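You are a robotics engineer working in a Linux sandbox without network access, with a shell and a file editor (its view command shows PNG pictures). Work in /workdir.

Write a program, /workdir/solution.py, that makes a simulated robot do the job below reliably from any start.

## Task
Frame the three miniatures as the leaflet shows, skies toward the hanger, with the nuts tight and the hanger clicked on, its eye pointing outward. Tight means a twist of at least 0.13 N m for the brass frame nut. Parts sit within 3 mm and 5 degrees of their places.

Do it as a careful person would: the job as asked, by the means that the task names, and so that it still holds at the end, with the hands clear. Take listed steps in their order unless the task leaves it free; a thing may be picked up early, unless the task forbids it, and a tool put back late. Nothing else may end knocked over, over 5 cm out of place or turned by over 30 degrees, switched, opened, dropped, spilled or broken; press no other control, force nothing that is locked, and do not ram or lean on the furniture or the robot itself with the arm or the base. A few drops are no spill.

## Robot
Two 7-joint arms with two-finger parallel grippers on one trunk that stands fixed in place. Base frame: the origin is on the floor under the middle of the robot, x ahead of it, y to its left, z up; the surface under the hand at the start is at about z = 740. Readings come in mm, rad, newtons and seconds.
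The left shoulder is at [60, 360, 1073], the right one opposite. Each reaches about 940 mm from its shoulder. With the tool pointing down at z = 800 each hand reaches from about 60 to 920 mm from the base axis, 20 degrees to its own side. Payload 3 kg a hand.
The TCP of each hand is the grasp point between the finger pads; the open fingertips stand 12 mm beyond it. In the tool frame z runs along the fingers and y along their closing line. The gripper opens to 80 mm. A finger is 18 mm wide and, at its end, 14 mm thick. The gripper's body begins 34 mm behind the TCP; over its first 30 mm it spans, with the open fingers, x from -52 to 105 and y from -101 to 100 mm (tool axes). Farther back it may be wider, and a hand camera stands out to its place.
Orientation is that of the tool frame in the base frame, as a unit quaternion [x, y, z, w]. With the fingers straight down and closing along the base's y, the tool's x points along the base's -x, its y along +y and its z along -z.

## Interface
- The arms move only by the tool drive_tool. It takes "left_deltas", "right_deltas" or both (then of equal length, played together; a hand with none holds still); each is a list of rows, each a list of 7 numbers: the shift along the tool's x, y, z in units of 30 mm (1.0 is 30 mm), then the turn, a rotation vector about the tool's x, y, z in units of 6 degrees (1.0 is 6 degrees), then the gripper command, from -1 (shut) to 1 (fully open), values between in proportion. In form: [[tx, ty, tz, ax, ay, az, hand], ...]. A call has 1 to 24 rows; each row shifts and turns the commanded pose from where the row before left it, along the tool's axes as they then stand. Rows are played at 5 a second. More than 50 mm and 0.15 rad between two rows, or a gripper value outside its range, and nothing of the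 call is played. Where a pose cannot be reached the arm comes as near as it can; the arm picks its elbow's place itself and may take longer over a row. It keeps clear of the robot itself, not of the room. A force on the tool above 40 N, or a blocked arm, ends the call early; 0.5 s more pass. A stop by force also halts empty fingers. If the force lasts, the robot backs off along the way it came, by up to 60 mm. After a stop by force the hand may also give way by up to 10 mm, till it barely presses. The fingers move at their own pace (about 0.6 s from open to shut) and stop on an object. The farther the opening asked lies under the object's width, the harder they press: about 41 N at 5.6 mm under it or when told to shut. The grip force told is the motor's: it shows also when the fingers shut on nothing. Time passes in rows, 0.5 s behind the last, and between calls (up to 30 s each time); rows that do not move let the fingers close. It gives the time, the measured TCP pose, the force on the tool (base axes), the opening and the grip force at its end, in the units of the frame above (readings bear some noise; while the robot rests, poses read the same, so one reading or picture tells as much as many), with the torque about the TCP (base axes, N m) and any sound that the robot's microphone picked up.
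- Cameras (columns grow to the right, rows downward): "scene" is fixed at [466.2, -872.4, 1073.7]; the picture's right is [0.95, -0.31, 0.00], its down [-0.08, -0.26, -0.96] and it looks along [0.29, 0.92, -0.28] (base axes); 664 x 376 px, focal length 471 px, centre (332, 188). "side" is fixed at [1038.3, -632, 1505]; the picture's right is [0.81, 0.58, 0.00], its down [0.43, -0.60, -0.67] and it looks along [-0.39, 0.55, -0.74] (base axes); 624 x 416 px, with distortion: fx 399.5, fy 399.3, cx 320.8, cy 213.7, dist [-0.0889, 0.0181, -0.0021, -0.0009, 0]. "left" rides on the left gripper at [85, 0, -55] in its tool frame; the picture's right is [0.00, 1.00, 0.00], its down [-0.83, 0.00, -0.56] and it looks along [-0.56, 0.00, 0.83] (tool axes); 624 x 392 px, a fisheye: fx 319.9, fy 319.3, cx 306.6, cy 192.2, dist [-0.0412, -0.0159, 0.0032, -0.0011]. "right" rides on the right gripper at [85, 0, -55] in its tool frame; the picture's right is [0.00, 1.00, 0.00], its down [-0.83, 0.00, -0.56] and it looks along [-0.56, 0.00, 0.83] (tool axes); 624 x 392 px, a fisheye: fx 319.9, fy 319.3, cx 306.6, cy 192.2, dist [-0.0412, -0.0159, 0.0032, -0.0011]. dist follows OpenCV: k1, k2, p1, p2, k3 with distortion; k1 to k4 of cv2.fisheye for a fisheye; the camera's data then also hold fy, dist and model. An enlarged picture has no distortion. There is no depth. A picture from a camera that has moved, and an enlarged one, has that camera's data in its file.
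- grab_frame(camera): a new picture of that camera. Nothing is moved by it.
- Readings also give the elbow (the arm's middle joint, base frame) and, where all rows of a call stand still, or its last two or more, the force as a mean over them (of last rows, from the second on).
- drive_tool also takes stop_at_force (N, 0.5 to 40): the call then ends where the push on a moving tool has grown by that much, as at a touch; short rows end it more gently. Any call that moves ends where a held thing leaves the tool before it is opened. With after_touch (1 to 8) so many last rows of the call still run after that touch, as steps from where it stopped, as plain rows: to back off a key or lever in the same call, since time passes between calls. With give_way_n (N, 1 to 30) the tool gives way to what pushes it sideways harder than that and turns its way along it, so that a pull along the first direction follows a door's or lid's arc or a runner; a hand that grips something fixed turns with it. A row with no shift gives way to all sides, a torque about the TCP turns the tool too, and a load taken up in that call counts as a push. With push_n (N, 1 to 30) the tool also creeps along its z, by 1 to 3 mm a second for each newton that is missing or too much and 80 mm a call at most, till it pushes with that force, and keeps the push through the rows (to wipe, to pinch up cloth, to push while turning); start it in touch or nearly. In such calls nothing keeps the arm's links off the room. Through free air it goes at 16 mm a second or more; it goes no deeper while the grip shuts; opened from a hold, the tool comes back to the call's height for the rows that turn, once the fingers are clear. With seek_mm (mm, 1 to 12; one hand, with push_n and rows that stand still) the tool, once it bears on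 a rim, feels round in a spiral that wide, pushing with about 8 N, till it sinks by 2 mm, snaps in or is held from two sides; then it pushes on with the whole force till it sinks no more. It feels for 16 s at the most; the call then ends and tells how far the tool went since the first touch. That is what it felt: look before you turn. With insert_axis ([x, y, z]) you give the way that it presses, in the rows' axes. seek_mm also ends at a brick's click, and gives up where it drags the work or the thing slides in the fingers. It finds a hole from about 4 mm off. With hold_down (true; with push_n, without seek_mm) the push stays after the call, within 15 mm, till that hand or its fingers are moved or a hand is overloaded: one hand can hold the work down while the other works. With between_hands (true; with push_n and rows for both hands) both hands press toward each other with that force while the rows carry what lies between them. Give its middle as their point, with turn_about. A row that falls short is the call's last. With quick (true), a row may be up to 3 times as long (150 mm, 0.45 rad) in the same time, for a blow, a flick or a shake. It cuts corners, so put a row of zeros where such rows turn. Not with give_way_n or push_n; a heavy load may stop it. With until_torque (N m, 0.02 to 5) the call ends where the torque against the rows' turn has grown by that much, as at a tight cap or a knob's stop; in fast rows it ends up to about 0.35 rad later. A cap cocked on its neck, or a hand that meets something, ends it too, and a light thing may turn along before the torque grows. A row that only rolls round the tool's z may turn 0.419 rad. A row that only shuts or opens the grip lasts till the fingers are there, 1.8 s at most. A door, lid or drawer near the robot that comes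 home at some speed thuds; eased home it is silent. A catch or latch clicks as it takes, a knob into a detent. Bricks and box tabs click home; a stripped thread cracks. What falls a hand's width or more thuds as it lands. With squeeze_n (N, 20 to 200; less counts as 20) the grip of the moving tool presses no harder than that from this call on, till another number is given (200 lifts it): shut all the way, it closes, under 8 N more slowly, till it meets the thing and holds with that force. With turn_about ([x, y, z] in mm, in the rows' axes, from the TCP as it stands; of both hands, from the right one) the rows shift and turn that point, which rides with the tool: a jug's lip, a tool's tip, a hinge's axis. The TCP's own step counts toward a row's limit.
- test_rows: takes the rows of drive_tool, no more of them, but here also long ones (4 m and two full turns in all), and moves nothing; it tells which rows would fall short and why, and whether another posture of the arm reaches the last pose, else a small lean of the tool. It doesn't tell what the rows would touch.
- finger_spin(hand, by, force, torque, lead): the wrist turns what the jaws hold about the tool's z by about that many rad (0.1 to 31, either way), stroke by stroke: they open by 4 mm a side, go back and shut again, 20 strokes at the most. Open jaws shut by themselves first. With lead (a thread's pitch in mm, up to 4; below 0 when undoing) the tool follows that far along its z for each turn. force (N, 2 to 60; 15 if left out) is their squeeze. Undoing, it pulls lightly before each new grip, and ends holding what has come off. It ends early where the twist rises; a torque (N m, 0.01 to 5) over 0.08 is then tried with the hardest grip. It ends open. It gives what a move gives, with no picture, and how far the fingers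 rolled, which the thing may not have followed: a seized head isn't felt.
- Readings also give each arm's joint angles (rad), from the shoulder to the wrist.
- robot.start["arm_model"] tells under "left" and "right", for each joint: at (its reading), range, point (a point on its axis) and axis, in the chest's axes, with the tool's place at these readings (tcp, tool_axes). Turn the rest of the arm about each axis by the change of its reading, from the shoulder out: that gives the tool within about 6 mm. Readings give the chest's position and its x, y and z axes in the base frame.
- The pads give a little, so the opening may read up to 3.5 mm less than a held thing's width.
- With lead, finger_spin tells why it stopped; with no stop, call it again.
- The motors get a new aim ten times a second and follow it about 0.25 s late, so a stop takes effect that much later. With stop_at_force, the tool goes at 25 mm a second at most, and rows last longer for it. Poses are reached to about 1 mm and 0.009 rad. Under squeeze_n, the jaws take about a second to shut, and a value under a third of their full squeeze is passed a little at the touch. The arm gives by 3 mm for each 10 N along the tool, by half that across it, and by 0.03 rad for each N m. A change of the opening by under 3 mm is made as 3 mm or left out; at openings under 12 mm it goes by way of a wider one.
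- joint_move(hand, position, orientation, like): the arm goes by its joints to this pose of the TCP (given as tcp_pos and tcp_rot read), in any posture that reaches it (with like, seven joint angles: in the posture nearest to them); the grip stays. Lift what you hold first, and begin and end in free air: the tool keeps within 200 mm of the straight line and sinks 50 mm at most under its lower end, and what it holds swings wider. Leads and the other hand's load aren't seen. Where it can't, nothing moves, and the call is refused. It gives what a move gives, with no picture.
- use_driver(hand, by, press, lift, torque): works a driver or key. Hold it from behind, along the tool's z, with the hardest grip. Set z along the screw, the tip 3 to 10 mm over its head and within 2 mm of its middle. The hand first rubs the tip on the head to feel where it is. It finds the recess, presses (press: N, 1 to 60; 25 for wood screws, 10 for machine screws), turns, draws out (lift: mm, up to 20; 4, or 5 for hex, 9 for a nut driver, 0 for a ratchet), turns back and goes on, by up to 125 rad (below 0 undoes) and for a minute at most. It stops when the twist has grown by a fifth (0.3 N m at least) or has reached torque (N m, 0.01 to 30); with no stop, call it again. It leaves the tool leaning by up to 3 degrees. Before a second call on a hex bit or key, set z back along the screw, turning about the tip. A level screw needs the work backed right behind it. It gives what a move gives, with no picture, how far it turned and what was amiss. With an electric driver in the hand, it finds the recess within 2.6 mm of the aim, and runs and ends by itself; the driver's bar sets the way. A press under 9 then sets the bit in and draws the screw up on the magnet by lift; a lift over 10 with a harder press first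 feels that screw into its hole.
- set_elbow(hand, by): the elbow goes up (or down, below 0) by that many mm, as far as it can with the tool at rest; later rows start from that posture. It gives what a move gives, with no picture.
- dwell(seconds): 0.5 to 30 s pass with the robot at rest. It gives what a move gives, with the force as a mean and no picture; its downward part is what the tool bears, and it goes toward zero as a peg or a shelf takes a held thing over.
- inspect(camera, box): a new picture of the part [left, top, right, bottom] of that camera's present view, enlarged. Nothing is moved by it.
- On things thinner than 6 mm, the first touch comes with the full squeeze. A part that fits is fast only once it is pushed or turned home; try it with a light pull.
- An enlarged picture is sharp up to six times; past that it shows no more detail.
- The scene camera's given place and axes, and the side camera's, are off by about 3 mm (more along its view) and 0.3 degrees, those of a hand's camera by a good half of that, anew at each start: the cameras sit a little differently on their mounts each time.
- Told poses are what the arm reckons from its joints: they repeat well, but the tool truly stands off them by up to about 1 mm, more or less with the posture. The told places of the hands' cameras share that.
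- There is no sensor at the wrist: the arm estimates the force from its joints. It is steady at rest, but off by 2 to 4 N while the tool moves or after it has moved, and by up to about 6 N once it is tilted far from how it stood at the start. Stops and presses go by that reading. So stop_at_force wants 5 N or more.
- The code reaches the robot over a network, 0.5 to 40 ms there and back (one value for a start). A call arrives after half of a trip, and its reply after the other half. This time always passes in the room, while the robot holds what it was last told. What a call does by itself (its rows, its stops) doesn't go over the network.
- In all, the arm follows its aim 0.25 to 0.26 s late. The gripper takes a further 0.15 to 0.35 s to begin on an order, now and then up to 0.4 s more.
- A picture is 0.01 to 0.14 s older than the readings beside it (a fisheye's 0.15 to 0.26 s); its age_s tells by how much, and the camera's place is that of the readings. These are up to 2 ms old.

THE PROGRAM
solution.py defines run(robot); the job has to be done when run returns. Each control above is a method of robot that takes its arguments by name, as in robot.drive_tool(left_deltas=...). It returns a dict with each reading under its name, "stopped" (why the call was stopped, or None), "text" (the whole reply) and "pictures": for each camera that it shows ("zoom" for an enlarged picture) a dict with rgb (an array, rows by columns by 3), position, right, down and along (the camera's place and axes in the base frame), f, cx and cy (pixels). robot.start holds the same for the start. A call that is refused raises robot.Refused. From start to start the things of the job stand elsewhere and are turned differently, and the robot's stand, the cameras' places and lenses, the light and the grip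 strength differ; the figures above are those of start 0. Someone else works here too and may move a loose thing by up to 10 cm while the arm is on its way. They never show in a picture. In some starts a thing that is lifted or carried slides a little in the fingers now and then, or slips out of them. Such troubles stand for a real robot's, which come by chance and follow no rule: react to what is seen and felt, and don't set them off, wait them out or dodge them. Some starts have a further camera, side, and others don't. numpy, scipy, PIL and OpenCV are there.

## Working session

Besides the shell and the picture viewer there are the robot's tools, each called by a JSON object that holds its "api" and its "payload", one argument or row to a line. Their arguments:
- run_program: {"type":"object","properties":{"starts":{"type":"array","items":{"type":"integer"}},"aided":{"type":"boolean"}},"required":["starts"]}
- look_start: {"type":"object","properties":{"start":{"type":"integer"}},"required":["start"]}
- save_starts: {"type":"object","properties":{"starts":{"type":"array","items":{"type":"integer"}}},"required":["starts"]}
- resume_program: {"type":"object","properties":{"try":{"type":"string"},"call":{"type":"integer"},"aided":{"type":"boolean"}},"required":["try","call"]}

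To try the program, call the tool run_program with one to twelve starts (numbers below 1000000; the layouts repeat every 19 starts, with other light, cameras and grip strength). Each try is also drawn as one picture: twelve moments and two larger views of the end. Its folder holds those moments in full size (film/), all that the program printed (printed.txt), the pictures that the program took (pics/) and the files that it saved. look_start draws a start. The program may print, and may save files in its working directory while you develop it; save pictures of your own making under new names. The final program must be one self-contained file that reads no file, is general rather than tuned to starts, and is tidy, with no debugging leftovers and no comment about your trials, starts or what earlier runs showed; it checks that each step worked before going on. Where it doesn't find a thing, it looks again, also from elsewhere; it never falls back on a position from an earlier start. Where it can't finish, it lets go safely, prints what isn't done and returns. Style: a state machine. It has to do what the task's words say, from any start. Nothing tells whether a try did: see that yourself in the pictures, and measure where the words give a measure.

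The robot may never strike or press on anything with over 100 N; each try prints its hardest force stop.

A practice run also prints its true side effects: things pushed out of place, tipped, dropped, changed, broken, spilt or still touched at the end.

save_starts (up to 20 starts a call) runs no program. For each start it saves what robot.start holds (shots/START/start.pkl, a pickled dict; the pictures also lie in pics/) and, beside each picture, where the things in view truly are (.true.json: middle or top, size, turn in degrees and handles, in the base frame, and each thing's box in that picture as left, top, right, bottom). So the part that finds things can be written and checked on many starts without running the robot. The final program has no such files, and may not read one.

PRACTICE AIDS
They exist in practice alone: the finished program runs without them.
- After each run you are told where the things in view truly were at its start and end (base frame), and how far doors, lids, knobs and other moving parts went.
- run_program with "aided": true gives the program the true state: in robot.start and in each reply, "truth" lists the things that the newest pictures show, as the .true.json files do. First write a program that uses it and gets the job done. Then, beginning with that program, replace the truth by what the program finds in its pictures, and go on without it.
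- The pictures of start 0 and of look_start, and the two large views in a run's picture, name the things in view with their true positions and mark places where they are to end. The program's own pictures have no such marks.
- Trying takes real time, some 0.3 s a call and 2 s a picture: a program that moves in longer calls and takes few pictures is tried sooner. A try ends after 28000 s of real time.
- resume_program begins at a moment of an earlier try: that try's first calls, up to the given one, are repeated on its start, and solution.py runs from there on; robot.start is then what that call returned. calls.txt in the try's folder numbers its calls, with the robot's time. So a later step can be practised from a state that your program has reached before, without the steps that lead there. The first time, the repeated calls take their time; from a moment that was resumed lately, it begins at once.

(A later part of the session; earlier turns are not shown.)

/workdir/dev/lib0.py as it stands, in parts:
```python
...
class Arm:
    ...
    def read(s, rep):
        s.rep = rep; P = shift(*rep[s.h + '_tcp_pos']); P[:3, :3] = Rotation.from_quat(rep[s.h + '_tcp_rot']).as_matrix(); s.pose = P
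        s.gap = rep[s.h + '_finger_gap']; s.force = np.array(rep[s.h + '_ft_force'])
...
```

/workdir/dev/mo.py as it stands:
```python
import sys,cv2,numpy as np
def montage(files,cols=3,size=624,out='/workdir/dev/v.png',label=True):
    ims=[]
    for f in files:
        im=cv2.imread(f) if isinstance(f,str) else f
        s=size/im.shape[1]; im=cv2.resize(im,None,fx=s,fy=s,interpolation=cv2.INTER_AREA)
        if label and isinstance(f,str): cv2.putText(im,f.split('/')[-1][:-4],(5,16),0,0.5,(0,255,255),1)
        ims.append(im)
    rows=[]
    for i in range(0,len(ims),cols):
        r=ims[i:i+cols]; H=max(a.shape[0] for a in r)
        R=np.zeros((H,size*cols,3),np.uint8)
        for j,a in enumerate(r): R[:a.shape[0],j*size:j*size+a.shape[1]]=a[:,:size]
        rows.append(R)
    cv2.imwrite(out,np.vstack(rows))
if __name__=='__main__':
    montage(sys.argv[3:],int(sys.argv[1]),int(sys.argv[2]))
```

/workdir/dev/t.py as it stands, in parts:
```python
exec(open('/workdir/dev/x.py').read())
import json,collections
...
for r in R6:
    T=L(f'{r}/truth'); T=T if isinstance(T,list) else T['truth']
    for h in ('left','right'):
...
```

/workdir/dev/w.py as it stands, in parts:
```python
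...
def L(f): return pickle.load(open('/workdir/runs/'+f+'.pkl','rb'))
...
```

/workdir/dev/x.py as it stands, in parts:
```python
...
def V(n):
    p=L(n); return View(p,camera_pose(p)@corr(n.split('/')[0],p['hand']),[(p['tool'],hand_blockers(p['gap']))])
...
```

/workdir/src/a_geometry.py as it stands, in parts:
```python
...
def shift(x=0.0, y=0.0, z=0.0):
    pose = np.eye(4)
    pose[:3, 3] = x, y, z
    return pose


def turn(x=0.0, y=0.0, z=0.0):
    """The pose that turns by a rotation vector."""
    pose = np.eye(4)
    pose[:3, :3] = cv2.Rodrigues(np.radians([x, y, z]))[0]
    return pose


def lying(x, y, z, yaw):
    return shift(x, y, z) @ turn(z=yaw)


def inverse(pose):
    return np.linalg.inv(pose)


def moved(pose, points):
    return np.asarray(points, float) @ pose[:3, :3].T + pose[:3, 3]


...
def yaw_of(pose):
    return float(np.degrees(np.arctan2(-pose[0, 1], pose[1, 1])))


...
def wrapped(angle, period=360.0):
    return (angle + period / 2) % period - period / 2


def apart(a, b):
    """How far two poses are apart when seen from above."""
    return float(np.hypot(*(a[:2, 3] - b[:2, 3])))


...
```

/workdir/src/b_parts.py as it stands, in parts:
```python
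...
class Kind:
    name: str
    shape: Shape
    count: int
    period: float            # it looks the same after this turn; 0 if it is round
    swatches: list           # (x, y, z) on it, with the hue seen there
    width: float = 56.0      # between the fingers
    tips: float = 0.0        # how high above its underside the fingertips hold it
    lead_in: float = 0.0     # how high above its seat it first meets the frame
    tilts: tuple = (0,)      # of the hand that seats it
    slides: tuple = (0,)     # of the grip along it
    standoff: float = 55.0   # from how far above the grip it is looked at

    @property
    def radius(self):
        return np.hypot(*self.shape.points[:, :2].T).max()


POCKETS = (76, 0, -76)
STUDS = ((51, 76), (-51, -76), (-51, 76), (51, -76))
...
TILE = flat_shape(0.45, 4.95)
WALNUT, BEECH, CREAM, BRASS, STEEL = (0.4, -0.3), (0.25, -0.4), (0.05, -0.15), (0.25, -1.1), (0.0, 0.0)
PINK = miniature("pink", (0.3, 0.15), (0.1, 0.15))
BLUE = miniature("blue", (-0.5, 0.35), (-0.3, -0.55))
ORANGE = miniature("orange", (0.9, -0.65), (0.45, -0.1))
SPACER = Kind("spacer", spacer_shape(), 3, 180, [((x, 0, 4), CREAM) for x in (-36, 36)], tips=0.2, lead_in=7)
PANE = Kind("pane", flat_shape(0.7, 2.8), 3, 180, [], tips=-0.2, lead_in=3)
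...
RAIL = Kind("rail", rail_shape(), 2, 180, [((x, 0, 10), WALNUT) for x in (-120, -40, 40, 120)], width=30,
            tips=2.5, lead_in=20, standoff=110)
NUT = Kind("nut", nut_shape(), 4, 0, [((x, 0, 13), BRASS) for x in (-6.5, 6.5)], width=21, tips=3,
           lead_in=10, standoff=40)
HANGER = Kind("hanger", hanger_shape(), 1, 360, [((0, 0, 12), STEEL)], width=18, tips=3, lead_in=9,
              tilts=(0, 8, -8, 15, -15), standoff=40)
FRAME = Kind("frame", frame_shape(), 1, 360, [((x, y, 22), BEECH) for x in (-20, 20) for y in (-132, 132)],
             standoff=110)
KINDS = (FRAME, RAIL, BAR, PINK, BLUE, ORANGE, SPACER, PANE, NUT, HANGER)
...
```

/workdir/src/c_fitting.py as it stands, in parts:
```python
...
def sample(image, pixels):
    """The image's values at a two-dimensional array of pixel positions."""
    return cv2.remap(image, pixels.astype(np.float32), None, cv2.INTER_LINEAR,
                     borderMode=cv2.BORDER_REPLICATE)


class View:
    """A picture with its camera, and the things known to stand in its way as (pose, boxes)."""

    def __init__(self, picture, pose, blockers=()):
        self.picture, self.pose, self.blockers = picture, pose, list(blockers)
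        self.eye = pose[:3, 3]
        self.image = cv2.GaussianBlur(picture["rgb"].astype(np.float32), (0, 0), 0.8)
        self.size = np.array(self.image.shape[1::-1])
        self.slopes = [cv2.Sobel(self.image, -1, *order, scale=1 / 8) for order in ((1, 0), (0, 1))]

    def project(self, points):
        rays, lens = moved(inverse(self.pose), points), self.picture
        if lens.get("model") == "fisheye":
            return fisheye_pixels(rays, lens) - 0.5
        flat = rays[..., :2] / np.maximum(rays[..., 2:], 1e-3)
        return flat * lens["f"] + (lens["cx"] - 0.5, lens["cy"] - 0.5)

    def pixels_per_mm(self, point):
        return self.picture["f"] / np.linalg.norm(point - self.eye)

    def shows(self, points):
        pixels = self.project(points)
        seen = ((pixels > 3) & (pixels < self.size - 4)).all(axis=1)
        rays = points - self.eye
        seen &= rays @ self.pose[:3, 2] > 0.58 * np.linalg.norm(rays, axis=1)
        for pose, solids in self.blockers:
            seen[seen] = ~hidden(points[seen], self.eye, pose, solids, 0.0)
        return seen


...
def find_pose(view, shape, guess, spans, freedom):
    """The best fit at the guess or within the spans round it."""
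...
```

```bash
cd /workdir; python3 - <<'E'
s=open('/workdir/src/b_parts.py').read()
s=s.replace("(0.4, -0.3), (0.25, -0.4), (0.05, -0.15), (0.25, -1.1), (0.0, 0.0)","(0.39, -0.03), (0.33, -0.12), (0.17, 0.11), (0.37, -0.7), (0.15, 0.2)")
s=s.replace('(0.3, 0.15), (0.1, 0.15)','(0.46, 0.43), (0.12, 0.19)').replace('(-0.5, 0.35), (-0.3, -0.55)','(-0.27, 0.63), (-0.19, -0.3)').replace('(0.9, -0.65), (0.45, -0.1)','(0.87, -0.27), (0.38, 0.16)')
s=s.replace("# (x, y, z) on it, with the hue seen there","# points on it, each with its hue less the table's")
open('/workdir/src/b_parts.py','w').write(s)
s=open('/workdir/src/c_fitting.py').read()
s=s.replace('''class View:''','''def hue_of(rgb):
    """Red and blue against green, which light and shade leave much the same."""
    levels = np.log(rgb + 8.0)
    return levels[..., ::2] - levels[..., 1:2]


class View:''').replace('''blockers=()):
        self.picture, self.pose, self.blockers = picture, pose, list(blockers)
''','''blockers=(), table_hue=(0, 0)):
        self.picture, self.pose, self.blockers, self.table_hue = picture, pose, list(blockers), table_hue
''').replace('''    def pixels_per_mm(self, point):
        return self.picture["f"] / np.linalg.norm(point - self.eye)
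''','''    def colours(self, points):
        return sample(self.image, self.project(points)[None])[0]
''')
open('/workdir/src/c_fitting.py','w').write(s)
E
cat > src/d_finding.py <<'E'

# ------------------------------------------------------------------ finding things

@dataclass(eq=False)
class Thing:
    kind: Kind
    pose: np.ndarray
    eye: np.ndarray  # where it was seen from; its distance from there is the least certain


def grid(xs, ys, z):
    return np.stack([*np.meshgrid(xs, ys, indexing="ij"), np.full((len(xs), len(ys)), z)], axis=-1)


def commonest_hue(views):
    """The table's hue, as the camera that took these views renders it."""
    points = grid(np.arange(450, 900, 6.0), np.arange(-450, 650, 6.0), TABLE).reshape(-1, 3)
    hues = np.concatenate([hue_of(view.colours(points[view.shows(points)])) for view in views])
    counts, *bins = np.histogram2d(*hues.T, bins=100, range=[(-1, 1)] * 2)
    peak = np.unravel_index(cv2.GaussianBlur(counts, (0, 0), 2).argmax(), counts.shape)
    return np.median(hues[np.hypot(*(hues - [bins[k][peak[k]] for k in (0, 1)]).T) < 0.08], axis=0)


class TopView:
    """The table as seen from straight above, each part of it from the nearest view."""
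    PITCH, HEIGHT, MARGIN = 1.5, TABLE + 14, 390

    def __init__(self, views):
        eyes = np.array([view.eye[:2] for view in views])
        self.views = views
        spans = zip(eyes.min(axis=0) - self.MARGIN, eyes.max(axis=0) + self.MARGIN, (250, -750), (1100, 900))
        self.points = grid(*[np.arange(max(low, first), min(high, last), self.PITCH)
                             for low, high, first, last in spans], self.HEIGHT)
        size = self.points.shape[:2]
        self.source, nearest = np.full(size, -1), np.full(size, 1.4 * self.MARGIN)
        self.hue, self.edges = np.zeros((2, *size, 2), np.float32)
        self.brightness = np.zeros(size, np.float32)
        for index, view in enumerate(views):
            distance = np.linalg.norm(self.points[..., :2] - view.eye[:2], axis=2)
            best = distance < nearest
            best[best] = view.shows(self.points[best])
            rgb = sample(view.image, view.project(self.points))
            hue = hue_of(rgb) - view.table_hue
            bare = rgb[..., 1][best & (np.linalg.norm(hue, axis=2) < 0.1)]
            nearest[best], self.source[best], self.hue[best] = distance[best], index, hue[best]
            self.brightness[best] = rgb[..., 1][best] / (np.median(bare) if len(bare) else 128)
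            self.edges[best] = self.edge_field(rgb)[best]

    @staticmethod
    def edge_field(rgb):
        """Edges as vectors at twice their normal's angle, all clear ones about 1 long."""
        levels = np.log(rgb + 20)
        dx, dy = (cv2.Sobel(levels, -1, *order, scale=1 / 8) for order in ((0, 1), (1, 0)))
        doubled = np.dstack([(dx * dx - dy * dy).sum(axis=2), 2 * (dx * dy).sum(axis=2)])
        return doubled / ((dx * dx + dy * dy).sum(axis=2, keepdims=True) + 0.04 ** 2)

    def matches(self, kind, count):
        """The places where the outline of that kind of thing shows best."""
        shape, stride = kind.shape, 1 if kind.radius < 60 else 2
        pitch = self.PITCH * stride
        edges = cv2.split(cv2.GaussianBlur(self.edges, (0, 0), 0.7 * stride)[::stride, ::stride])
        on_top = (shape.tangents[:, 2] == 0) & (shape.points[:, 2] > 1)
        half = int(kind.radius / pitch) + 2
        best, best_yaw = np.zeros((2, *edges[0].shape), np.float32)
        for yaw in np.arange(0, max(kind.period, 1), np.degrees(1.7 * pitch / kind.radius)):
            cells = np.round(moved(turn(z=yaw), shape.points[on_top])[:, :2] / pitch).astype(int) + half
            x, y, _ = moved(turn(z=yaw), shape.tangents[on_top]).T
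            score = 0
            for layer, weights in zip(edges, (y * y - x * x, -2 * x * y)):
                kernel = np.zeros((2 * half + 1,) * 2, np.float32)
                np.add.at(kernel, tuple(cells.T), weights / len(cells))
                score = score + cv2.filter2D(layer, -1, kernel, borderType=cv2.BORDER_CONSTANT)
            best_yaw[score > best] = yaw
            best = np.maximum(best, score)
        points, source = self.points[::stride, ::stride], self.source[::stride, ::stride]
        peaks = np.argwhere((best == cv2.dilate(best, np.ones((9, 9)))) & (best > 0.25) & (source >= 0))
        for cell in sorted(map(tuple, peaks), key=lambda cell: -best[cell])[:count]:
            pose = lying(*points[cell], best_yaw[cell]) @ shift(z=-shape.points[on_top, 2].max())
            yield self.views[source[cell]], pose

    def find(self, kind, count, known):
        """Up to so many things of that kind, other than the known ones."""
        sightings = []
        for view, guess in self.matches(kind, 16 + 3 * count):
            guess = min((guess, guess @ turn(z=180)), key=lambda pose: unlikeness(view, kind, pose))
            if unlikeness(view, kind, guess) < 1.5 and not is_known(kind, guess, known):
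                swing = np.degrees(4 / kind.radius) if kind.period else 0
                fit = find_pose(view, kind.shape, guess, (3, 3, 0, 0, 0, swing), (3, 3, 8, 0, 0, swing))
                doubt = unlikeness(view, kind, fit.pose)
                if doubt < 1 and fit.support > 0.55:
                    sightings.append((fit.support - 0.3 * doubt, Thing(kind, fit.pose, view.eye)))
        found = []
        for _, thing in sorted(sightings, key=lambda sighting: -sighting[0]):
            if len(found) < count and not is_known(kind, thing.pose, found):
                found.append(thing)
        return found


def is_known(kind, pose, things):
    """Whether one of the things, of much the same size, lies in that place."""
    for thing in things:
        if abs(thing.kind.radius - kind.radius) < 20:
            offset = (inverse(thing.pose) @ pose)[:2, 3]
            if (np.abs(offset) < np.abs(thing.kind.shape.points[:, :2]).max(axis=0)).all():
                return True
    return False


def unlikeness(view, kind, pose):
    """How far the colours at that pose are from those of that kind; under 1 they agree."""
    if kind is PANE:
        rim = kind.shape.points
        inward = np.cross((0, 0, 1), kind.shape.tangents) * 3
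        inside, outside = (view.colours(moved(pose, rim + step))[:, 2] for step in (inward, -inward))
        return 3 * np.mean(inside < 1.04 * outside)
    patch = grid(*[np.linspace(-0.1, 0.1, 5) * min(kind.radius, 50)] * 2, 0.0).reshape(-1, 3)
    misses = []
    for point, hue in kind.swatches:
        seen = np.median(hue_of(view.colours(moved(pose, patch + point))), axis=0) - view.table_hue
        misses.append(np.hypot(*(seen - hue)) / (0.07 + 0.3 * np.hypot(*hue)))
    return np.mean(misses)

E
cat >> dev/x.py <<'E'
def survey_views(r):
    out=[]
    for h in ('left','right'):
        vs=[V(f'{r}/sv_{h}{i}') for i in range(4)]; g=commonest_hue(vs)
        for v in vs: v.table_hue=g
        out+=vs
    return out
def true_things(T):
    out=[]
    for t in T:
        k=[k for k in KINDS if k.name.split()[0] in t['name'].split()[0:1] and 'mini' in k.name or t['name'].endswith(k.name) or (t['name']=='frame back' and k is FRAME)][0]
        out.append(Thing(k,lying(*t['centre'][:2],t['foot_top_z'][0],t['yaw']+90*(k is not RAIL))@shift(-15*(k is FRAME)),None))
    return out
def top_image(top,things=()):
    im=np.zeros((*top.source.shape,3),np.uint8)
    for i,v in enumerate(top.views): m=top.source==i; im[m]=sample(v.picture['rgb'],v.project(top.points))[m]
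    for t in things:
        q=moved(t.pose,t.kind.shape.points); q=t.eye+(q-t.eye)*((top.HEIGHT-t.eye[2])/(q[:,2:]-t.eye[2]))
        for a,b in np.round((q[::3,:2]-top.points[0,0,:2])/1.5).astype(int):
            if 0<=a<im.shape[0] and 0<=b<im.shape[1]: im[a,b]=(255,0,255)
    return im[::-1,::-1,::-1].copy()
E
cat > dev/tfind.py <<'E'
exec(open('/workdir/dev/x.py').read())
ims=[]
for r in R6:
    t0=time.time(); vs=survey_views(r); top=TopView(vs); t1=time.time(); things=[]
    for k in KINDS: things+=top.find(k,k.count,things)
    T=L(f'{r}/truth'); T=true_things(T if isinstance(T,list) else T['truth']); E=[]
    for t in T:
        c=[u for u in things if u.kind is t.kind]
        if not c: print('  missing',t.kind.name); continue
        u=min(c,key=lambda u:apart(u.pose,t.pose)); e=(apart(u.pose,t.pose),u.pose[2,3]-t.pose[2,3],wrapped(yaw_of(u.pose)-yaw_of(t.pose),t.kind.period)); E.append(e)
        if e[0]>7 or abs(e[2])>3: print('  off',t.kind.name,np.round(e,1))
    print(r,len(things),'%.1f %.1f'%(t1-t0,time.time()-t1),np.abs(E).max(0),[(u.kind.name[0],*[round(float(x)) for x in u.pose[:3,3]],round(float(unlikeness([v for v in vs if v.eye is u.eye][0],u.kind,u.pose)),1)) for u in things if u.kind in (NUT,HANGER)])
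    ims.append(top_image(top,things)[40:500,150:950]); pickle.dump([(u.kind.name,u.pose,u.eye) for u in things],open(f'/workdir/runs/{r}/found.pkl','wb'))
montage(ims[:4],2,800)
E
python3 dev/tfind.py
```

```text
Traceback (most recent call last):
  File "/workdir/dev/tfind.py", line 1, in <module>
    exec(open('/workdir/dev/x.py').read())
    ~~~~^^^^^^^^^^^^^^^^^^^^^^^^^^^^^^^^^^
  File "<string>", line 2, in <module>
  File "/workdir/src/d_finding.py", line 24, in <module>
    class TopView:
  File "/workdir/src/d_finding.py", line 26, in TopView
    PITCH, HEIGHT, MARGIN = 1.5, TABLE + 14, 390
                                 ^^^^^
NameError: name 'TABLE' is not defined. Did you mean: 'TILE'?
```

```bash
cd /workdir; sed -i 's/^POCKETS = (76/TABLE = 740.0\nPOCKETS = (76/' src/b_parts.py; python3 dev/tfind.py
```

```text
Still running in the background as job /tmp/bash_jobs.1000/4ef03ec47a17 (pid 2403).
```

```bash
J=/tmp/bash_jobs.1000/4ef03ec47a17; cat $J/stdout $J/stderr; kill -- -$(cat $J/pid); cd /workdir; sed -i 's/for r in R6:/for r in R6[:int(sys.argv[1])]:/' dev/tfind.py; timeout 300 python3 -m cProfile -s tottime dev/tfind.py 1 | head -24 | cut -c1-200
```

```text
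  missing pane
  missing pane
  missing pane
006_start0 18 4.9 176.7 [3.77 8.29 0.79] [('n', 884, -428, 738, 0.2), ('n', 648, -378, 730, 0.1), ('n', 669, -253, 729, 0.1), ('n', 551, -214, 732, 0.3), ('h', 538, -345, 735, 0.4)]
         2498751 function calls (2483686 primitive calls) in 183.801 seconds

   Ordered by: internal time

   ncalls  tottime  percall  cumtime  percall filename:lineno(function)
     1710  160.047    0.094  160.047    0.094 {filter2D}
    64559    3.590    0.000    3.590    0.000 {method 'reduce' of 'numpy.ufunc' objects}
    18313    2.119    0.000    2.967    0.000 c_fitting.py:3(fisheye_pixels)
      233    1.883    0.008  162.453    0.697 d_finding.py:57(matches)
     3690    1.625    0.000    4.595    0.001 a_geometry.py:88(hidden)
      640    1.404    0.002    1.404    0.002 {GaussianBlur}
    47790    1.238    0.000    1.267    0.000 a_geometry.py:33(moved)
    14725    1.212    0.000    1.212    0.000 {remap}
     1535    1.086    0.001    3.280    0.002 c_fitting.py:91(edge_offsets)
    15621    0.754    0.000    0.754    0.000 {Rodrigues}
    18313    0.587    0.000    0.842    0.000 _polynomial_impl.py:711(polyval)
    18420    0.487    0.000    1.644    0.000 c_fitting.py:98(<genexpr>)
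      307    0.481    0.002   10.682    0.035 c_fitting.py:136(fit_pose)
    24677    0.446    0.000    0.905    0.000 _linalg.py:557(inv)
        1    0.393    0.393    4.201    4.201 d_finding.py:28(__init__)
```

```bash
cd /workdir; python3 - <<'E'
s=open('/workdir/src/d_finding.py').read()
a=s.index("    def matches"); b=s.index("    def find(")
s=s[:a]+'''    def matches(self, kind):
        """The places where the outline of that kind of thing shows, the clearest first."""
        shape, stride = kind.shape, 1 if kind.radius < 60 else 2
        pitch = self.PITCH * stride
        edges = cv2.GaussianBlur(self.edges, (0, 0), 0.7 * stride)[::stride, ::stride]
        border, (rows, columns, _) = int(kind.radius / pitch) + 2, edges.shape
        layers = [np.pad((100 * edges @ (-np.cos(angle), -np.sin(angle))).astype(np.int16), border)
                  for angle in np.radians(np.arange(0, 180, 10) * 2)]
        on_top = np.flatnonzero((shape.tangents[:, 2] == 0) & (shape.points[:, 2] > 1))
        on_top = on_top[np.linspace(0, len(on_top) - 1, 50 * stride).astype(int)]
        best, best_yaw = np.zeros((rows, columns), np.int16), np.zeros((rows, columns))
        for yaw in np.arange(0, max(kind.period, 1), np.degrees(1.7 * pitch / kind.radius)):
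            cells = np.round(moved(turn(z=yaw), shape.points[on_top])[:, :2] / pitch).astype(int) + border
            headings = np.degrees(np.arctan2(shape.tangents[on_top, 1], shape.tangents[on_top, 0])) + yaw
            score = np.zeros_like(best)
            for (row, column), heading in zip(cells, headings):
                score += layers[round(heading / 10) % 18][row:row + rows, column:column + columns]
            best_yaw[score > best] = yaw
            best = np.maximum(best, score)
        points, source = self.points[::stride, ::stride], self.source[::stride, ::stride]
        peaks = (best == cv2.dilate(best, np.ones((9, 9)))) & (best > 25 * len(on_top)) & (source >= 0)
        for cell in sorted(map(tuple, np.argwhere(peaks)), key=lambda cell: -best[cell]):
            pose = lying(*points[cell], best_yaw[cell]) @ shift(z=-shape.points[on_top, 2].max())
            yield self.views[source[cell]], pose

'''+s[b:]
s=s.replace("self.matches(kind, 16 + 3 * count)","itertools.islice(self.matches(kind), 40)")
open('/workdir/src/d_finding.py','w').write(s)
E
cat > dev/t.py <<'E'
exec(open('/workdir/dev/x.py').read())
for r in R6[:2]:
    top=TopView(survey_views(r)); T=L(f'{r}/truth'); T=true_things(T if isinstance(T,list) else T['truth']); t0=time.time()
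    for i,(v,g) in enumerate(itertools.islice(top.matches(PANE),60)):
        d=min(apart(g,t.pose) for t in T if t.kind is PANE)
        if d<10:
            f=find_pose(v,PANE.shape,g,(3,3,0,0,0,4),(3,3,8,0,0,4)); print(i,round(d,1),round(yaw_of(g)),unlikeness(v,PANE,g).round(2),round(f.support,2),unlikeness(v,PANE,f.pose).round(2),time.time()-t0)
E
python3 dev/t.py
```

```text
36 9.0 89 1.93 0.87 1.95 0.6341087818145752
43 0.6 89 1.97 0.86 1.97 0.7490017414093018
54 1.4 0 0.01 0.86 0.03 0.8645577430725098
8 0.2 178 0.0 1.0 0.0 0.7030951976776123
10 0.3 175 0.0 1.0 0.0 0.7304263114929199
11 1.3 0 0.0 1.0 0.0 0.7560360431671143
15 9.7 89 2.01 0.86 1.98 0.875920295715332
```

```bash
cd /workdir; python3 - <<'E'
s=open('/workdir/src/d_finding.py').read()
s=s.replace("self.hue, self.edges = np.zeros((2, *size, 2), np.float32)","self.hue, self.edges, self.haze = np.zeros((3, *size, 2), np.float32)")
s=s.replace("            self.edges[best] = self.edge_field(rgb)[best]\n","            self.edges[best], self.haze[best] = (layer[best] for layer in self.edge_fields(rgb))\n")
a=s.index("    def edge_field("); b=s.index("    def matches")
s=s[:a]+'''    def edge_fields(rgb):
        """Edges as vectors about 1 long: all of them, at twice the angle at which they run, and
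        those of blue, which glass brightens, running with the brighter side to their left."""
        levels = np.log(rgb + 20)
        dx, dy = (cv2.Sobel(levels, -1, *order, scale=1 / 8) for order in ((0, 1), (1, 0)))
        energy = dx * dx + dy * dy + 0.02 ** 2
        doubled = np.dstack([(dy * dy - dx * dx).sum(axis=2), -2 * (dx * dy).sum(axis=2)])
        return (doubled / energy.sum(axis=2, keepdims=True),
                np.dstack([dy[..., 2], -dx[..., 2]]) / np.sqrt(energy[..., 2:]))

'''+s[b:]
a=s.index("        edges = cv2.GaussianBlur(self.edges"); b=s.index("        on_top = np.flat")
s=s[:a]+'''        edges, fold = (self.haze, 1) if kind is PANE else (self.edges, 2)
        edges = 100 * cv2.GaussianBlur(edges, (0, 0), 0.7 * stride)[::stride, ::stride]
        border, (rows, columns, _) = int(kind.radius / pitch) + 2, edges.shape
        layers = [np.pad((edges @ (np.cos(angle), np.sin(angle))).astype(np.int16), border)
                  for angle in np.radians(np.arange(0, 360, 10 * fold))]
'''+s[b:]
s=s.replace("layers[round(heading / 10) % 18]","layers[round(heading / 10) % len(layers)]")
s=s.replace("itertools.islice(self.matches(kind), 40):\n","itertools.islice(self.matches(kind), 150):\n            if len(sightings) > count + 2:\n                break\n")
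open('/workdir/src/d_finding.py','w').write(s)
E
timeout 550 python3 dev/tfind.py 10
```

```text
006_start0 21 5.6 24.4 [3.77 8.29 0.79] [('n', 884, -428, 738, 0.2), ('n', 648, -378, 731, 0.1), ('n', 669, -253, 729, 0.1), ('n', 551, -215, 734, 0.3), ('h', 536, -345, 736, 0.4)]
  off bar [80.8 -2.3 24.5]
006_start1 21 4.5 18.8 [80.77  8.83 24.52] [('n', 662, -27, 737, 0.3), ('n', 460, -145, 735, 0.3), ('n', 706, -146, 737, 0.3), ('n', 420, -201, 737, 0.4), ('h', 580, -320, 727, 0.2)]
  off bar [72.2  1.6 -3. ]
006_start2 21 4.0 18.2 [72.24  4.74  3.04] [('n', 629, -35, 728, 0.1), ('n', 748, -196, 737, 0.0), ('n', 914, -137, 739, 0.4), ('n', 707, 78, 739, 0.1), ('h', 678, -122, 732, 0.2)]
006_start4 21 3.9 26.7 [2.79 6.04 1.01] [('n', 667, -250, 735, 0.0), ('n', 376, 17, 727, 0.1), ('n', 594, -276, 728, 0.1), ('n', 386, -143, 728, 0.1), ('h', 473, -34, 729, 0.2)]
  off frame [  2.6   0.4 180. ]
006_start7 21 4.7 34.5 [  2.65   7.93 179.99] [('n', 637, -331, 727, 0.1), ('n', 704, -227, 733, 0.2), ('n', 657, -256, 729, 0.1), ('n', 742, -331, 733, 0.1), ('h', 587, -328, 730, 0.2)]
  off bar [120.1  -1.3   5.2]
  off rail [79.3 -1.1 -6.2]
006_start8 21 4.4 31.2 [120.15   2.99   6.24] [('n', 607, -38, 726, 0.1), ('n', 691, -195, 733, 0.1), ('n', 750, -217, 735, 0.2), ('n', 562, -116, 730, 0.2), ('h', 880, -93, 739, 0.2)]
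  off frame [   1.2    0.6 -179.9]
  off bar [219.6  -0.5   3.2]
006_start11 21 5.4 28.5 [219.62   5.83 179.94] [('n', 677, -80, 727, 0.0), ('n', 614, -399, 727, 0.1), ('n', 653, -124, 728, 0.0), ('n', 576, -86, 726, 0.2), ('h', 606, -236, 728, 0.2)]
  off frame [   1.2    1.1 -179.7]
006_start12 21 4.2 32.9 [  1.82   3.36 179.72] [('n', 623, -85, 726, 0.0), ('n', 600, -271, 727, 0.0), ('n', 489, 128, 733, 0.2), ('n', 515, -33, 732, 0.2), ('h', 542, -293, 724, 0.1)]
006_start15 21 5.0 27.6 [3.96 9.64 0.75] [('n', 579, -303, 729, 0.2), ('n', 441, -266, 741, 0.1), ('n', 521, -213, 734, 0.3), ('n', 546, -140, 731, 0.2), ('h', 657, -222, 723, 0.3)]
  off bar [206.4  -9.7  83.1]
006_start17 21 4.6 27.3 [206.41   9.72  83.1 ] [('n', 731, -242, 735, 0.3), ('n', 613, -126, 736, 0.2), ('n', 520, -166, 734, 0.3), ('n', 463, -184, 736, 0.2), ('h', 620, -104, 763, 0.3)]
```

```bash
cd /workdir && ls && ls src dev && cat src/a_geometry.py src/b_parts.py
```

```text
dev
pics
runs
shots
solution.py
src
start0
dev:
base.py
cal.pkl
corr.pkl
e1.py
e2.py
e3.py
e4.py
e5.py
e6.py
e7.py
fing.pkl
g1.py
g2.py
g3.py
g4.py
g5.py
g6.py
lib0.py
m_left0.png
m_left1.png
m_right0.png
m_right1.png
m_scene0.png
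m_scene1.png
m_side0.png
m_side1.png
mk6.sh
mo.py
mont.py
shape0.py
t.py
t2.py
tfind.py
u.py
v.png
v1.png
w.py
x.py

src:
a_geometry.py
b_parts.py
c_fitting.py
d_finding.py
import itertools
from dataclasses import dataclass, field

import cv2
import numpy as np
from scipy.spatial.transform import Rotation


# ------------------------------------------------------------------ geometry
# A pose is a 4 x 4 matrix. Lengths are in mm, angles in degrees.

def shift(x=0.0, y=0.0, z=0.0):
    pose = np.eye(4)
    pose[:3, 3] = x, y, z
    return pose


def turn(x=0.0, y=0.0, z=0.0):
    """The pose that turns by a rotation vector."""
    pose = np.eye(4)
    pose[:3, :3] = cv2.Rodrigues(np.radians([x, y, z]))[0]
    return pose


def lying(x, y, z, yaw):
    return shift(x, y, z) @ turn(z=yaw)


def inverse(pose):
    return np.linalg.inv(pose)


def moved(pose, points):
    return np.asarray(points, float) @ pose[:3, :3].T + pose[:3, 3]


def rotation_vector(pose):
    return Rotation.from_matrix(pose[:3, :3]).as_rotvec(degrees=True)


def yaw_of(pose):
    return float(np.degrees(np.arctan2(-pose[0, 1], pose[1, 1])))


def lean_of(pose):
    return float(np.degrees(np.arccos(min(1.0, abs(pose[2, 2])))))


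def levelled(pose):
    return lying(*pose[:3, 3], yaw_of(pose))


def wrapped(angle, period=360.0):
    return (angle + period / 2) % period - period / 2


def apart(a, b):
    """How far two poses are apart when seen from above."""
    return float(np.hypot(*(a[:2, 3] - b[:2, 3])))


def box(x, y, z):
    """A box as its two corners; each side is a (low, high) pair or a size about zero."""
    return np.array([s if isinstance(s, tuple) else (-s / 2, s / 2) for s in (x, y, z)], float).T


def corners(solid):
    return np.array(list(itertools.product(*solid.T)))


def outline(points, z):
    """The edges of a closed level polygon."""
    ring = np.array([(x, y, z) for x, y in points], float)
    return list(zip(ring, np.roll(ring, -1, axis=0)))


def rectangle(length, width, z):
    x, y = length / 2, width / 2
    return outline([(x, y), (-x, y), (-x, -y), (x, -y)], z)


def circle(x, y, z, diameter, sides=24):
    angles = np.arange(sides) * 2 * np.pi / sides
    radius = diameter / 2 / np.cos(np.pi / sides)
    return outline(zip(x + radius * np.cos(angles), y + radius * np.sin(angles)), z)


def hidden(points, eye, pose, solids, margin):
    """Which points the boxes at that pose, grown by the margin, hide from the eye."""
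    back = inverse(pose)
    points, eye = moved(back, points), moved(back, eye)
    rays = eye - points + 1e-9
    covered = np.zeros(len(points), bool)
    for low, high in solids:
        a, b = (low - margin - points) / rays, (high + margin - points) / rays
        enter, leave = np.minimum(a, b).max(axis=1), np.maximum(a, b).min(axis=1)
        covered |= (enter < leave) & (leave > 0) & (enter < 1)
    return covered


FINGERS_DOWN = turn(y=180)


def tool_pose(x, y, z, yaw=0.0, tilt=0.0):
    """Fingers down, closing along y at yaw 0; a positive tilt raises the camera's side."""
    return lying(x, y, z, yaw) @ FINGERS_DOWN @ turn(y=tilt)



# ------------------------------------------------------------------ the kit and the hand

class Shape:
    """The boxes that a thing fills, and points along its edges. Posts are upright cylinders,
    (x, y, diameter, bottom, top), whose sides show as edges only where a look grazes them."""

    def __init__(self, solids, edges, posts=(), spacing=2.0):
        lines = [(a, b, (0, 0)) for a, b in edges]
        for (x, y, diameter, *heights), angle in itertools.product(posts, np.radians(range(0, 360, 10))):
            outward = np.array([np.cos(angle), np.sin(angle)])
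            lines.append((*[(*((x, y) + outward * diameter / 2), z) for z in heights], outward))
        rows = []
        for start, end, outward in lines:
            way = np.subtract(end, start)
            length = np.linalg.norm(way)
            shares = np.linspace(0, 1, max(1, int(length / spacing)) + 2)[1:-1]
            rows += [(*(start + share * way), *(way / length), *outward) for share in shares]
        self.solids = solids
        self.points, self.tangents, self.outward = np.split(np.array(rows), [3, 6], axis=1)


def mirrored(solids, axis):
    """The boxes together with their mirror images."""
    flip = np.where(np.arange(3) == axis, -1, 1)
    return [*solids, *(np.sort(solid * flip, axis=0) for solid in solids)]


def cylinder(x, y, diameter, z):
    """Boxes that nearly fill an upright cylinder."""
    return [box(diameter * np.cos(angle), diameter * np.sin(angle), z) + (x, y, 0)
            for angle in np.radians([15, 30, 45, 60, 75])]


def flat_shape(bottom, top):
    return Shape([box(79.85, 55.9, (0, top))], rectangle(79.85, 55.9, top) + rectangle(79.85, 55.9, bottom))


def spacer_shape():
    solids = [box((32, 39.95), 55.95, (0, 3.9)), box(79.9, (21, 27.97), (0, 3.9))]
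    edges = [rectangle(*size, z) for size in ((79.9, 55.95), (64, 42)) for z in (0.5, 3.9)]
    return Shape(mirrored(solids[:1], 0) + mirrored(solids[1:], 1), sum(edges, []))


def bar_shape():
    solids = [box(56, 18, (0, 7.5)), box(131.8, 25.9, (7.5, 11.9)), box(70.5, 25.9, (7.5, 16.85))]
    edges = rectangle(131.8, 25.9, 7.5) + rectangle(70.5, 25.9, 16.85)
    for side in (-1, 1):
        edges += [np.add(edge, (side * 50.575, 0, 0)) for edge in rectangle(30.65, 25.9, 11.9)]
    return Shape(solids, edges)


def rail_shape():
    holes = circle(76, 0, 9.9, 7.5, 16) + circle(-76, 0, 9.9, 7.5, 16)
    return Shape([box(273.8, 29.9, (0, 9.9))], rectangle(273.8, 29.9, 9.9) + holes)


def nut_shape():
    edges = circle(0, 0, 13, 19.6, 48) + circle(0, 0, 13, 6.6) + circle(0, 0, 4.4, 20.4)
    return Shape(cylinder(0, 0, 20, (4, 12.5)) + [box(10, 10, (0, 13))], edges)


def hanger_shape():
    cap = circle(0, 0, 12, 18, 48) + circle(0, 0, 9.2, 18, 32) + circle(0, 0, 0.5, 18, 48)
    eye = circle(18, 0, 3, 19.6, 48) + circle(18, 0, 3, 13.85, 36)
    return Shape(cylinder(0, 0, 18, (0, 12)) + cylinder(18, 0, 19, (0, 3)), cap + eye, [(0, 0, 18, 0, 11)], 1)


def frame_shape():
    top, pocket, channel, half_width, end = 21.85, 40.72, 28.58, 28.84, 123.5
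    rim, teeth = [(channel, -end)], [-end]
    for y in sorted(POCKETS):
        low, high = y - half_width, y + half_width
        rim += [(channel, low), (pocket, low), (pocket, high), (channel, high)]
        teeth += [low, high]
    rim, teeth = rim + [(channel, end)], teeth + [end]
    edges = outline(rim + [(-x, -y) for x, y in rim], top)
    edges += rectangle(131.6, 273.9, top) + rectangle(131.6, 273.9, 0)
    edges += outline([(66, -15.9), (95.9, -15.9), (95.9, 15.9), (66, 15.9)], 9.7)[:3]
    side = [box((pocket, 65.8), 273.9, (0, top))]
    side += [box((channel, pocket), span, (0, top)) for span in zip(teeth[::2], teeth[1::2])]
    solids = mirrored(side, 0) + mirrored([box(131.6, (end, 136.95), (0, top))], 1)
    solids += [box(90, 260, (0, 10)), box((60, 95.9), 31.8, (0, 9.7)), box((79, 85), 6, (0, 19))]
    solids += [box(4, 4, (0, STUD_TOP)) + (x, y, 0) for x, y in STUDS]
    return Shape(solids, edges, [(x, y, 6, 22, 40) for x, y in STUDS], 3)


def post_shape(diameter, length, bevel, edges=()):
    """A stud or peg with a bevelled tip, from the middle of that tip."""
    solids = cylinder(0, 0, diameter, (-length, -bevel)) + cylinder(0, 0, diameter - 2, (-length, 0))
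    tip = circle(0, 0, 0, diameter - 2) + circle(0, 0, -bevel, diameter)
    return Shape(solids, tip + list(edges), [(0, 0, diameter, -length, -2)], 0.7)


@dataclass(eq=False)
class Kind:
    name: str
    shape: Shape
    count: int
    period: float            # it looks the same after this turn; 0 if it is round
    swatches: list           # points on it, each with its hue less the table's
    width: float = 56.0      # between the fingers
    tips: float = 0.0        # how high above its underside the fingertips hold it
    lead_in: float = 0.0     # how high above its seat it first meets the frame
    tilts: tuple = (0,)      # of the hand that seats it
    slides: tuple = (0,)     # of the grip along it
    standoff: float = 55.0   # from how far above the grip it is looked at

    @property
    def radius(self):
        return np.hypot(*self.shape.points[:, :2].T).max()


TABLE = 740.0
POCKETS = (76, 0, -76)
STUDS = ((51, 76), (-51, -76), (-51, 76), (51, -76))
STUD_TOP = 42.0
PEG_TIP = shift(81.9, 0, 19.1)
STUD = post_shape(6.0, 9, 1.5)
PEG = post_shape(8.0, 9, 1.1)


def miniature(name, sky, ground):
    swatches = [((30, 0, 5), sky), ((-30, 0, 5), ground)]
    return Kind(f"{name} miniature", TILE, 1, 360, swatches, tips=0.5, lead_in=12)


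TILE = flat_shape(0.45, 4.95)
WALNUT, BEECH, CREAM, BRASS, STEEL = (0.39, -0.03), (0.33, -0.12), (0.17, 0.11), (0.37, -0.7), (0.15, 0.2)
PINK = miniature("pink", (0.46, 0.43), (0.12, 0.19))
BLUE = miniature("blue", (-0.27, 0.63), (-0.19, -0.3))
ORANGE = miniature("orange", (0.87, -0.27), (0.38, 0.16))
SPACER = Kind("spacer", spacer_shape(), 3, 180, [((x, 0, 4), CREAM) for x in (-36, 36)], tips=0.2, lead_in=7)
PANE = Kind("pane", flat_shape(0.7, 2.8), 3, 180, [], tips=-0.2, lead_in=3)
BAR = Kind("bar", bar_shape(), 4, 180, [((x, 0, 14), WALNUT) for x in (-50, 0, 50)], width=26, tips=9,
           lead_in=8, tilts=(0, 8, -8, 16, -16), slides=(0, 15, -15))
RAIL = Kind("rail", rail_shape(), 2, 180, [((x, 0, 10), WALNUT) for x in (-120, -40, 40, 120)], width=30,
            tips=2.5, lead_in=20, standoff=110)
NUT = Kind("nut", nut_shape(), 4, 0, [((x, 0, 13), BRASS) for x in (-6.5, 6.5)], width=21, tips=3,
           lead_in=10, standoff=40)
HANGER = Kind("hanger", hanger_shape(), 1, 360, [((0, 0, 12), STEEL)], width=18, tips=3, lead_in=9,
              tilts=(0, 8, -8, 15, -15), standoff=40)
FRAME = Kind("frame", frame_shape(), 1, 360, [((x, y, 22), BEECH) for x in (-20, 20) for y in (-132, 132)],
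             standoff=110)
KINDS = (FRAME, RAIL, BAR, PINK, BLUE, ORANGE, SPACER, PANE, NUT, HANGER)

# The leaflet's steps: each part with its seat in the frame, whose x points to the hanger.
LEAFLET = ([(kind, shift(0, y, 10)) for kind, y in zip((PINK, BLUE, ORANGE), POCKETS)]
           + [(SPACER, shift(0, y, 15)) for y in POCKETS]
           + [(PANE, shift(0, y, 19)) for y in POCKETS]
           + [(BAR, shift(0, y, 14.2)) for y in (114, 38, -38, -114)]
           + [(RAIL, lying(x, 0, 22, 90)) for x in (51, -51)]
           + [(NUT, shift(x, y, 32)) for x, y in STUDS]
           + [(HANGER, shift(81.9, 0, 10))])

FINGERTIP = 12.4


def finger_shape(gap):
    edges = [((8.24, 1.5, 9.84), (8.24, 12.5, 9.84)), ((8.77, 9.51, 6.2), (8.77, 9.51, -5.8)),
             ((8.81, 14.39, 5.2), (8.81, 14.46, -5.8)), ((8.0, 8.1, -6.06), (-8.0, 8.1, -6.06)),
             ((-8.41, 1.0, -5.87), (-8.41, 7.5, -5.87)), ((9.08, 16.72, -7.8), (9.78, 21.98, -16.8)),
             ((-9.2, 9.06, -7.8), (-10.01, 14.28, -16.8))]
    return Shape([], [[(x, side * (gap / 2 + y - 0.05), z) for x, y, z in edge]
                      for edge in edges for side in (-1, 1)], spacing=0.7)


def hand_blockers(gap):
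    """What the hand hides from its own camera."""
    finger = [box(20, (-1, 15.5), (-12, 13)), box(22, (8, 23), (-16, -4)), box(24, (13, 30), (-42, -12))]
    return [box((-45, 23), 200, (-100, -32.5))] + mirrored(np.add(finger, (0, gap / 2, 0)), 1)


def hand_solids(gap):
    """The room that the hand takes up: body, camera and fingers."""
    finger = [box(13, (0, 14.5), (0, FINGERTIP)), box(18, (0, 14.5), (-40, 10)),
              box(20, (0, 22), (-40, -7)), box(22, (0, 29), (-40, -17))]
    body = [box((-52, 32), 202, (-220, -34)), box((32, 112), 50, (-220, -44))]
    return body + mirrored(np.add(finger, (0, gap / 2, 0)), 1)
```

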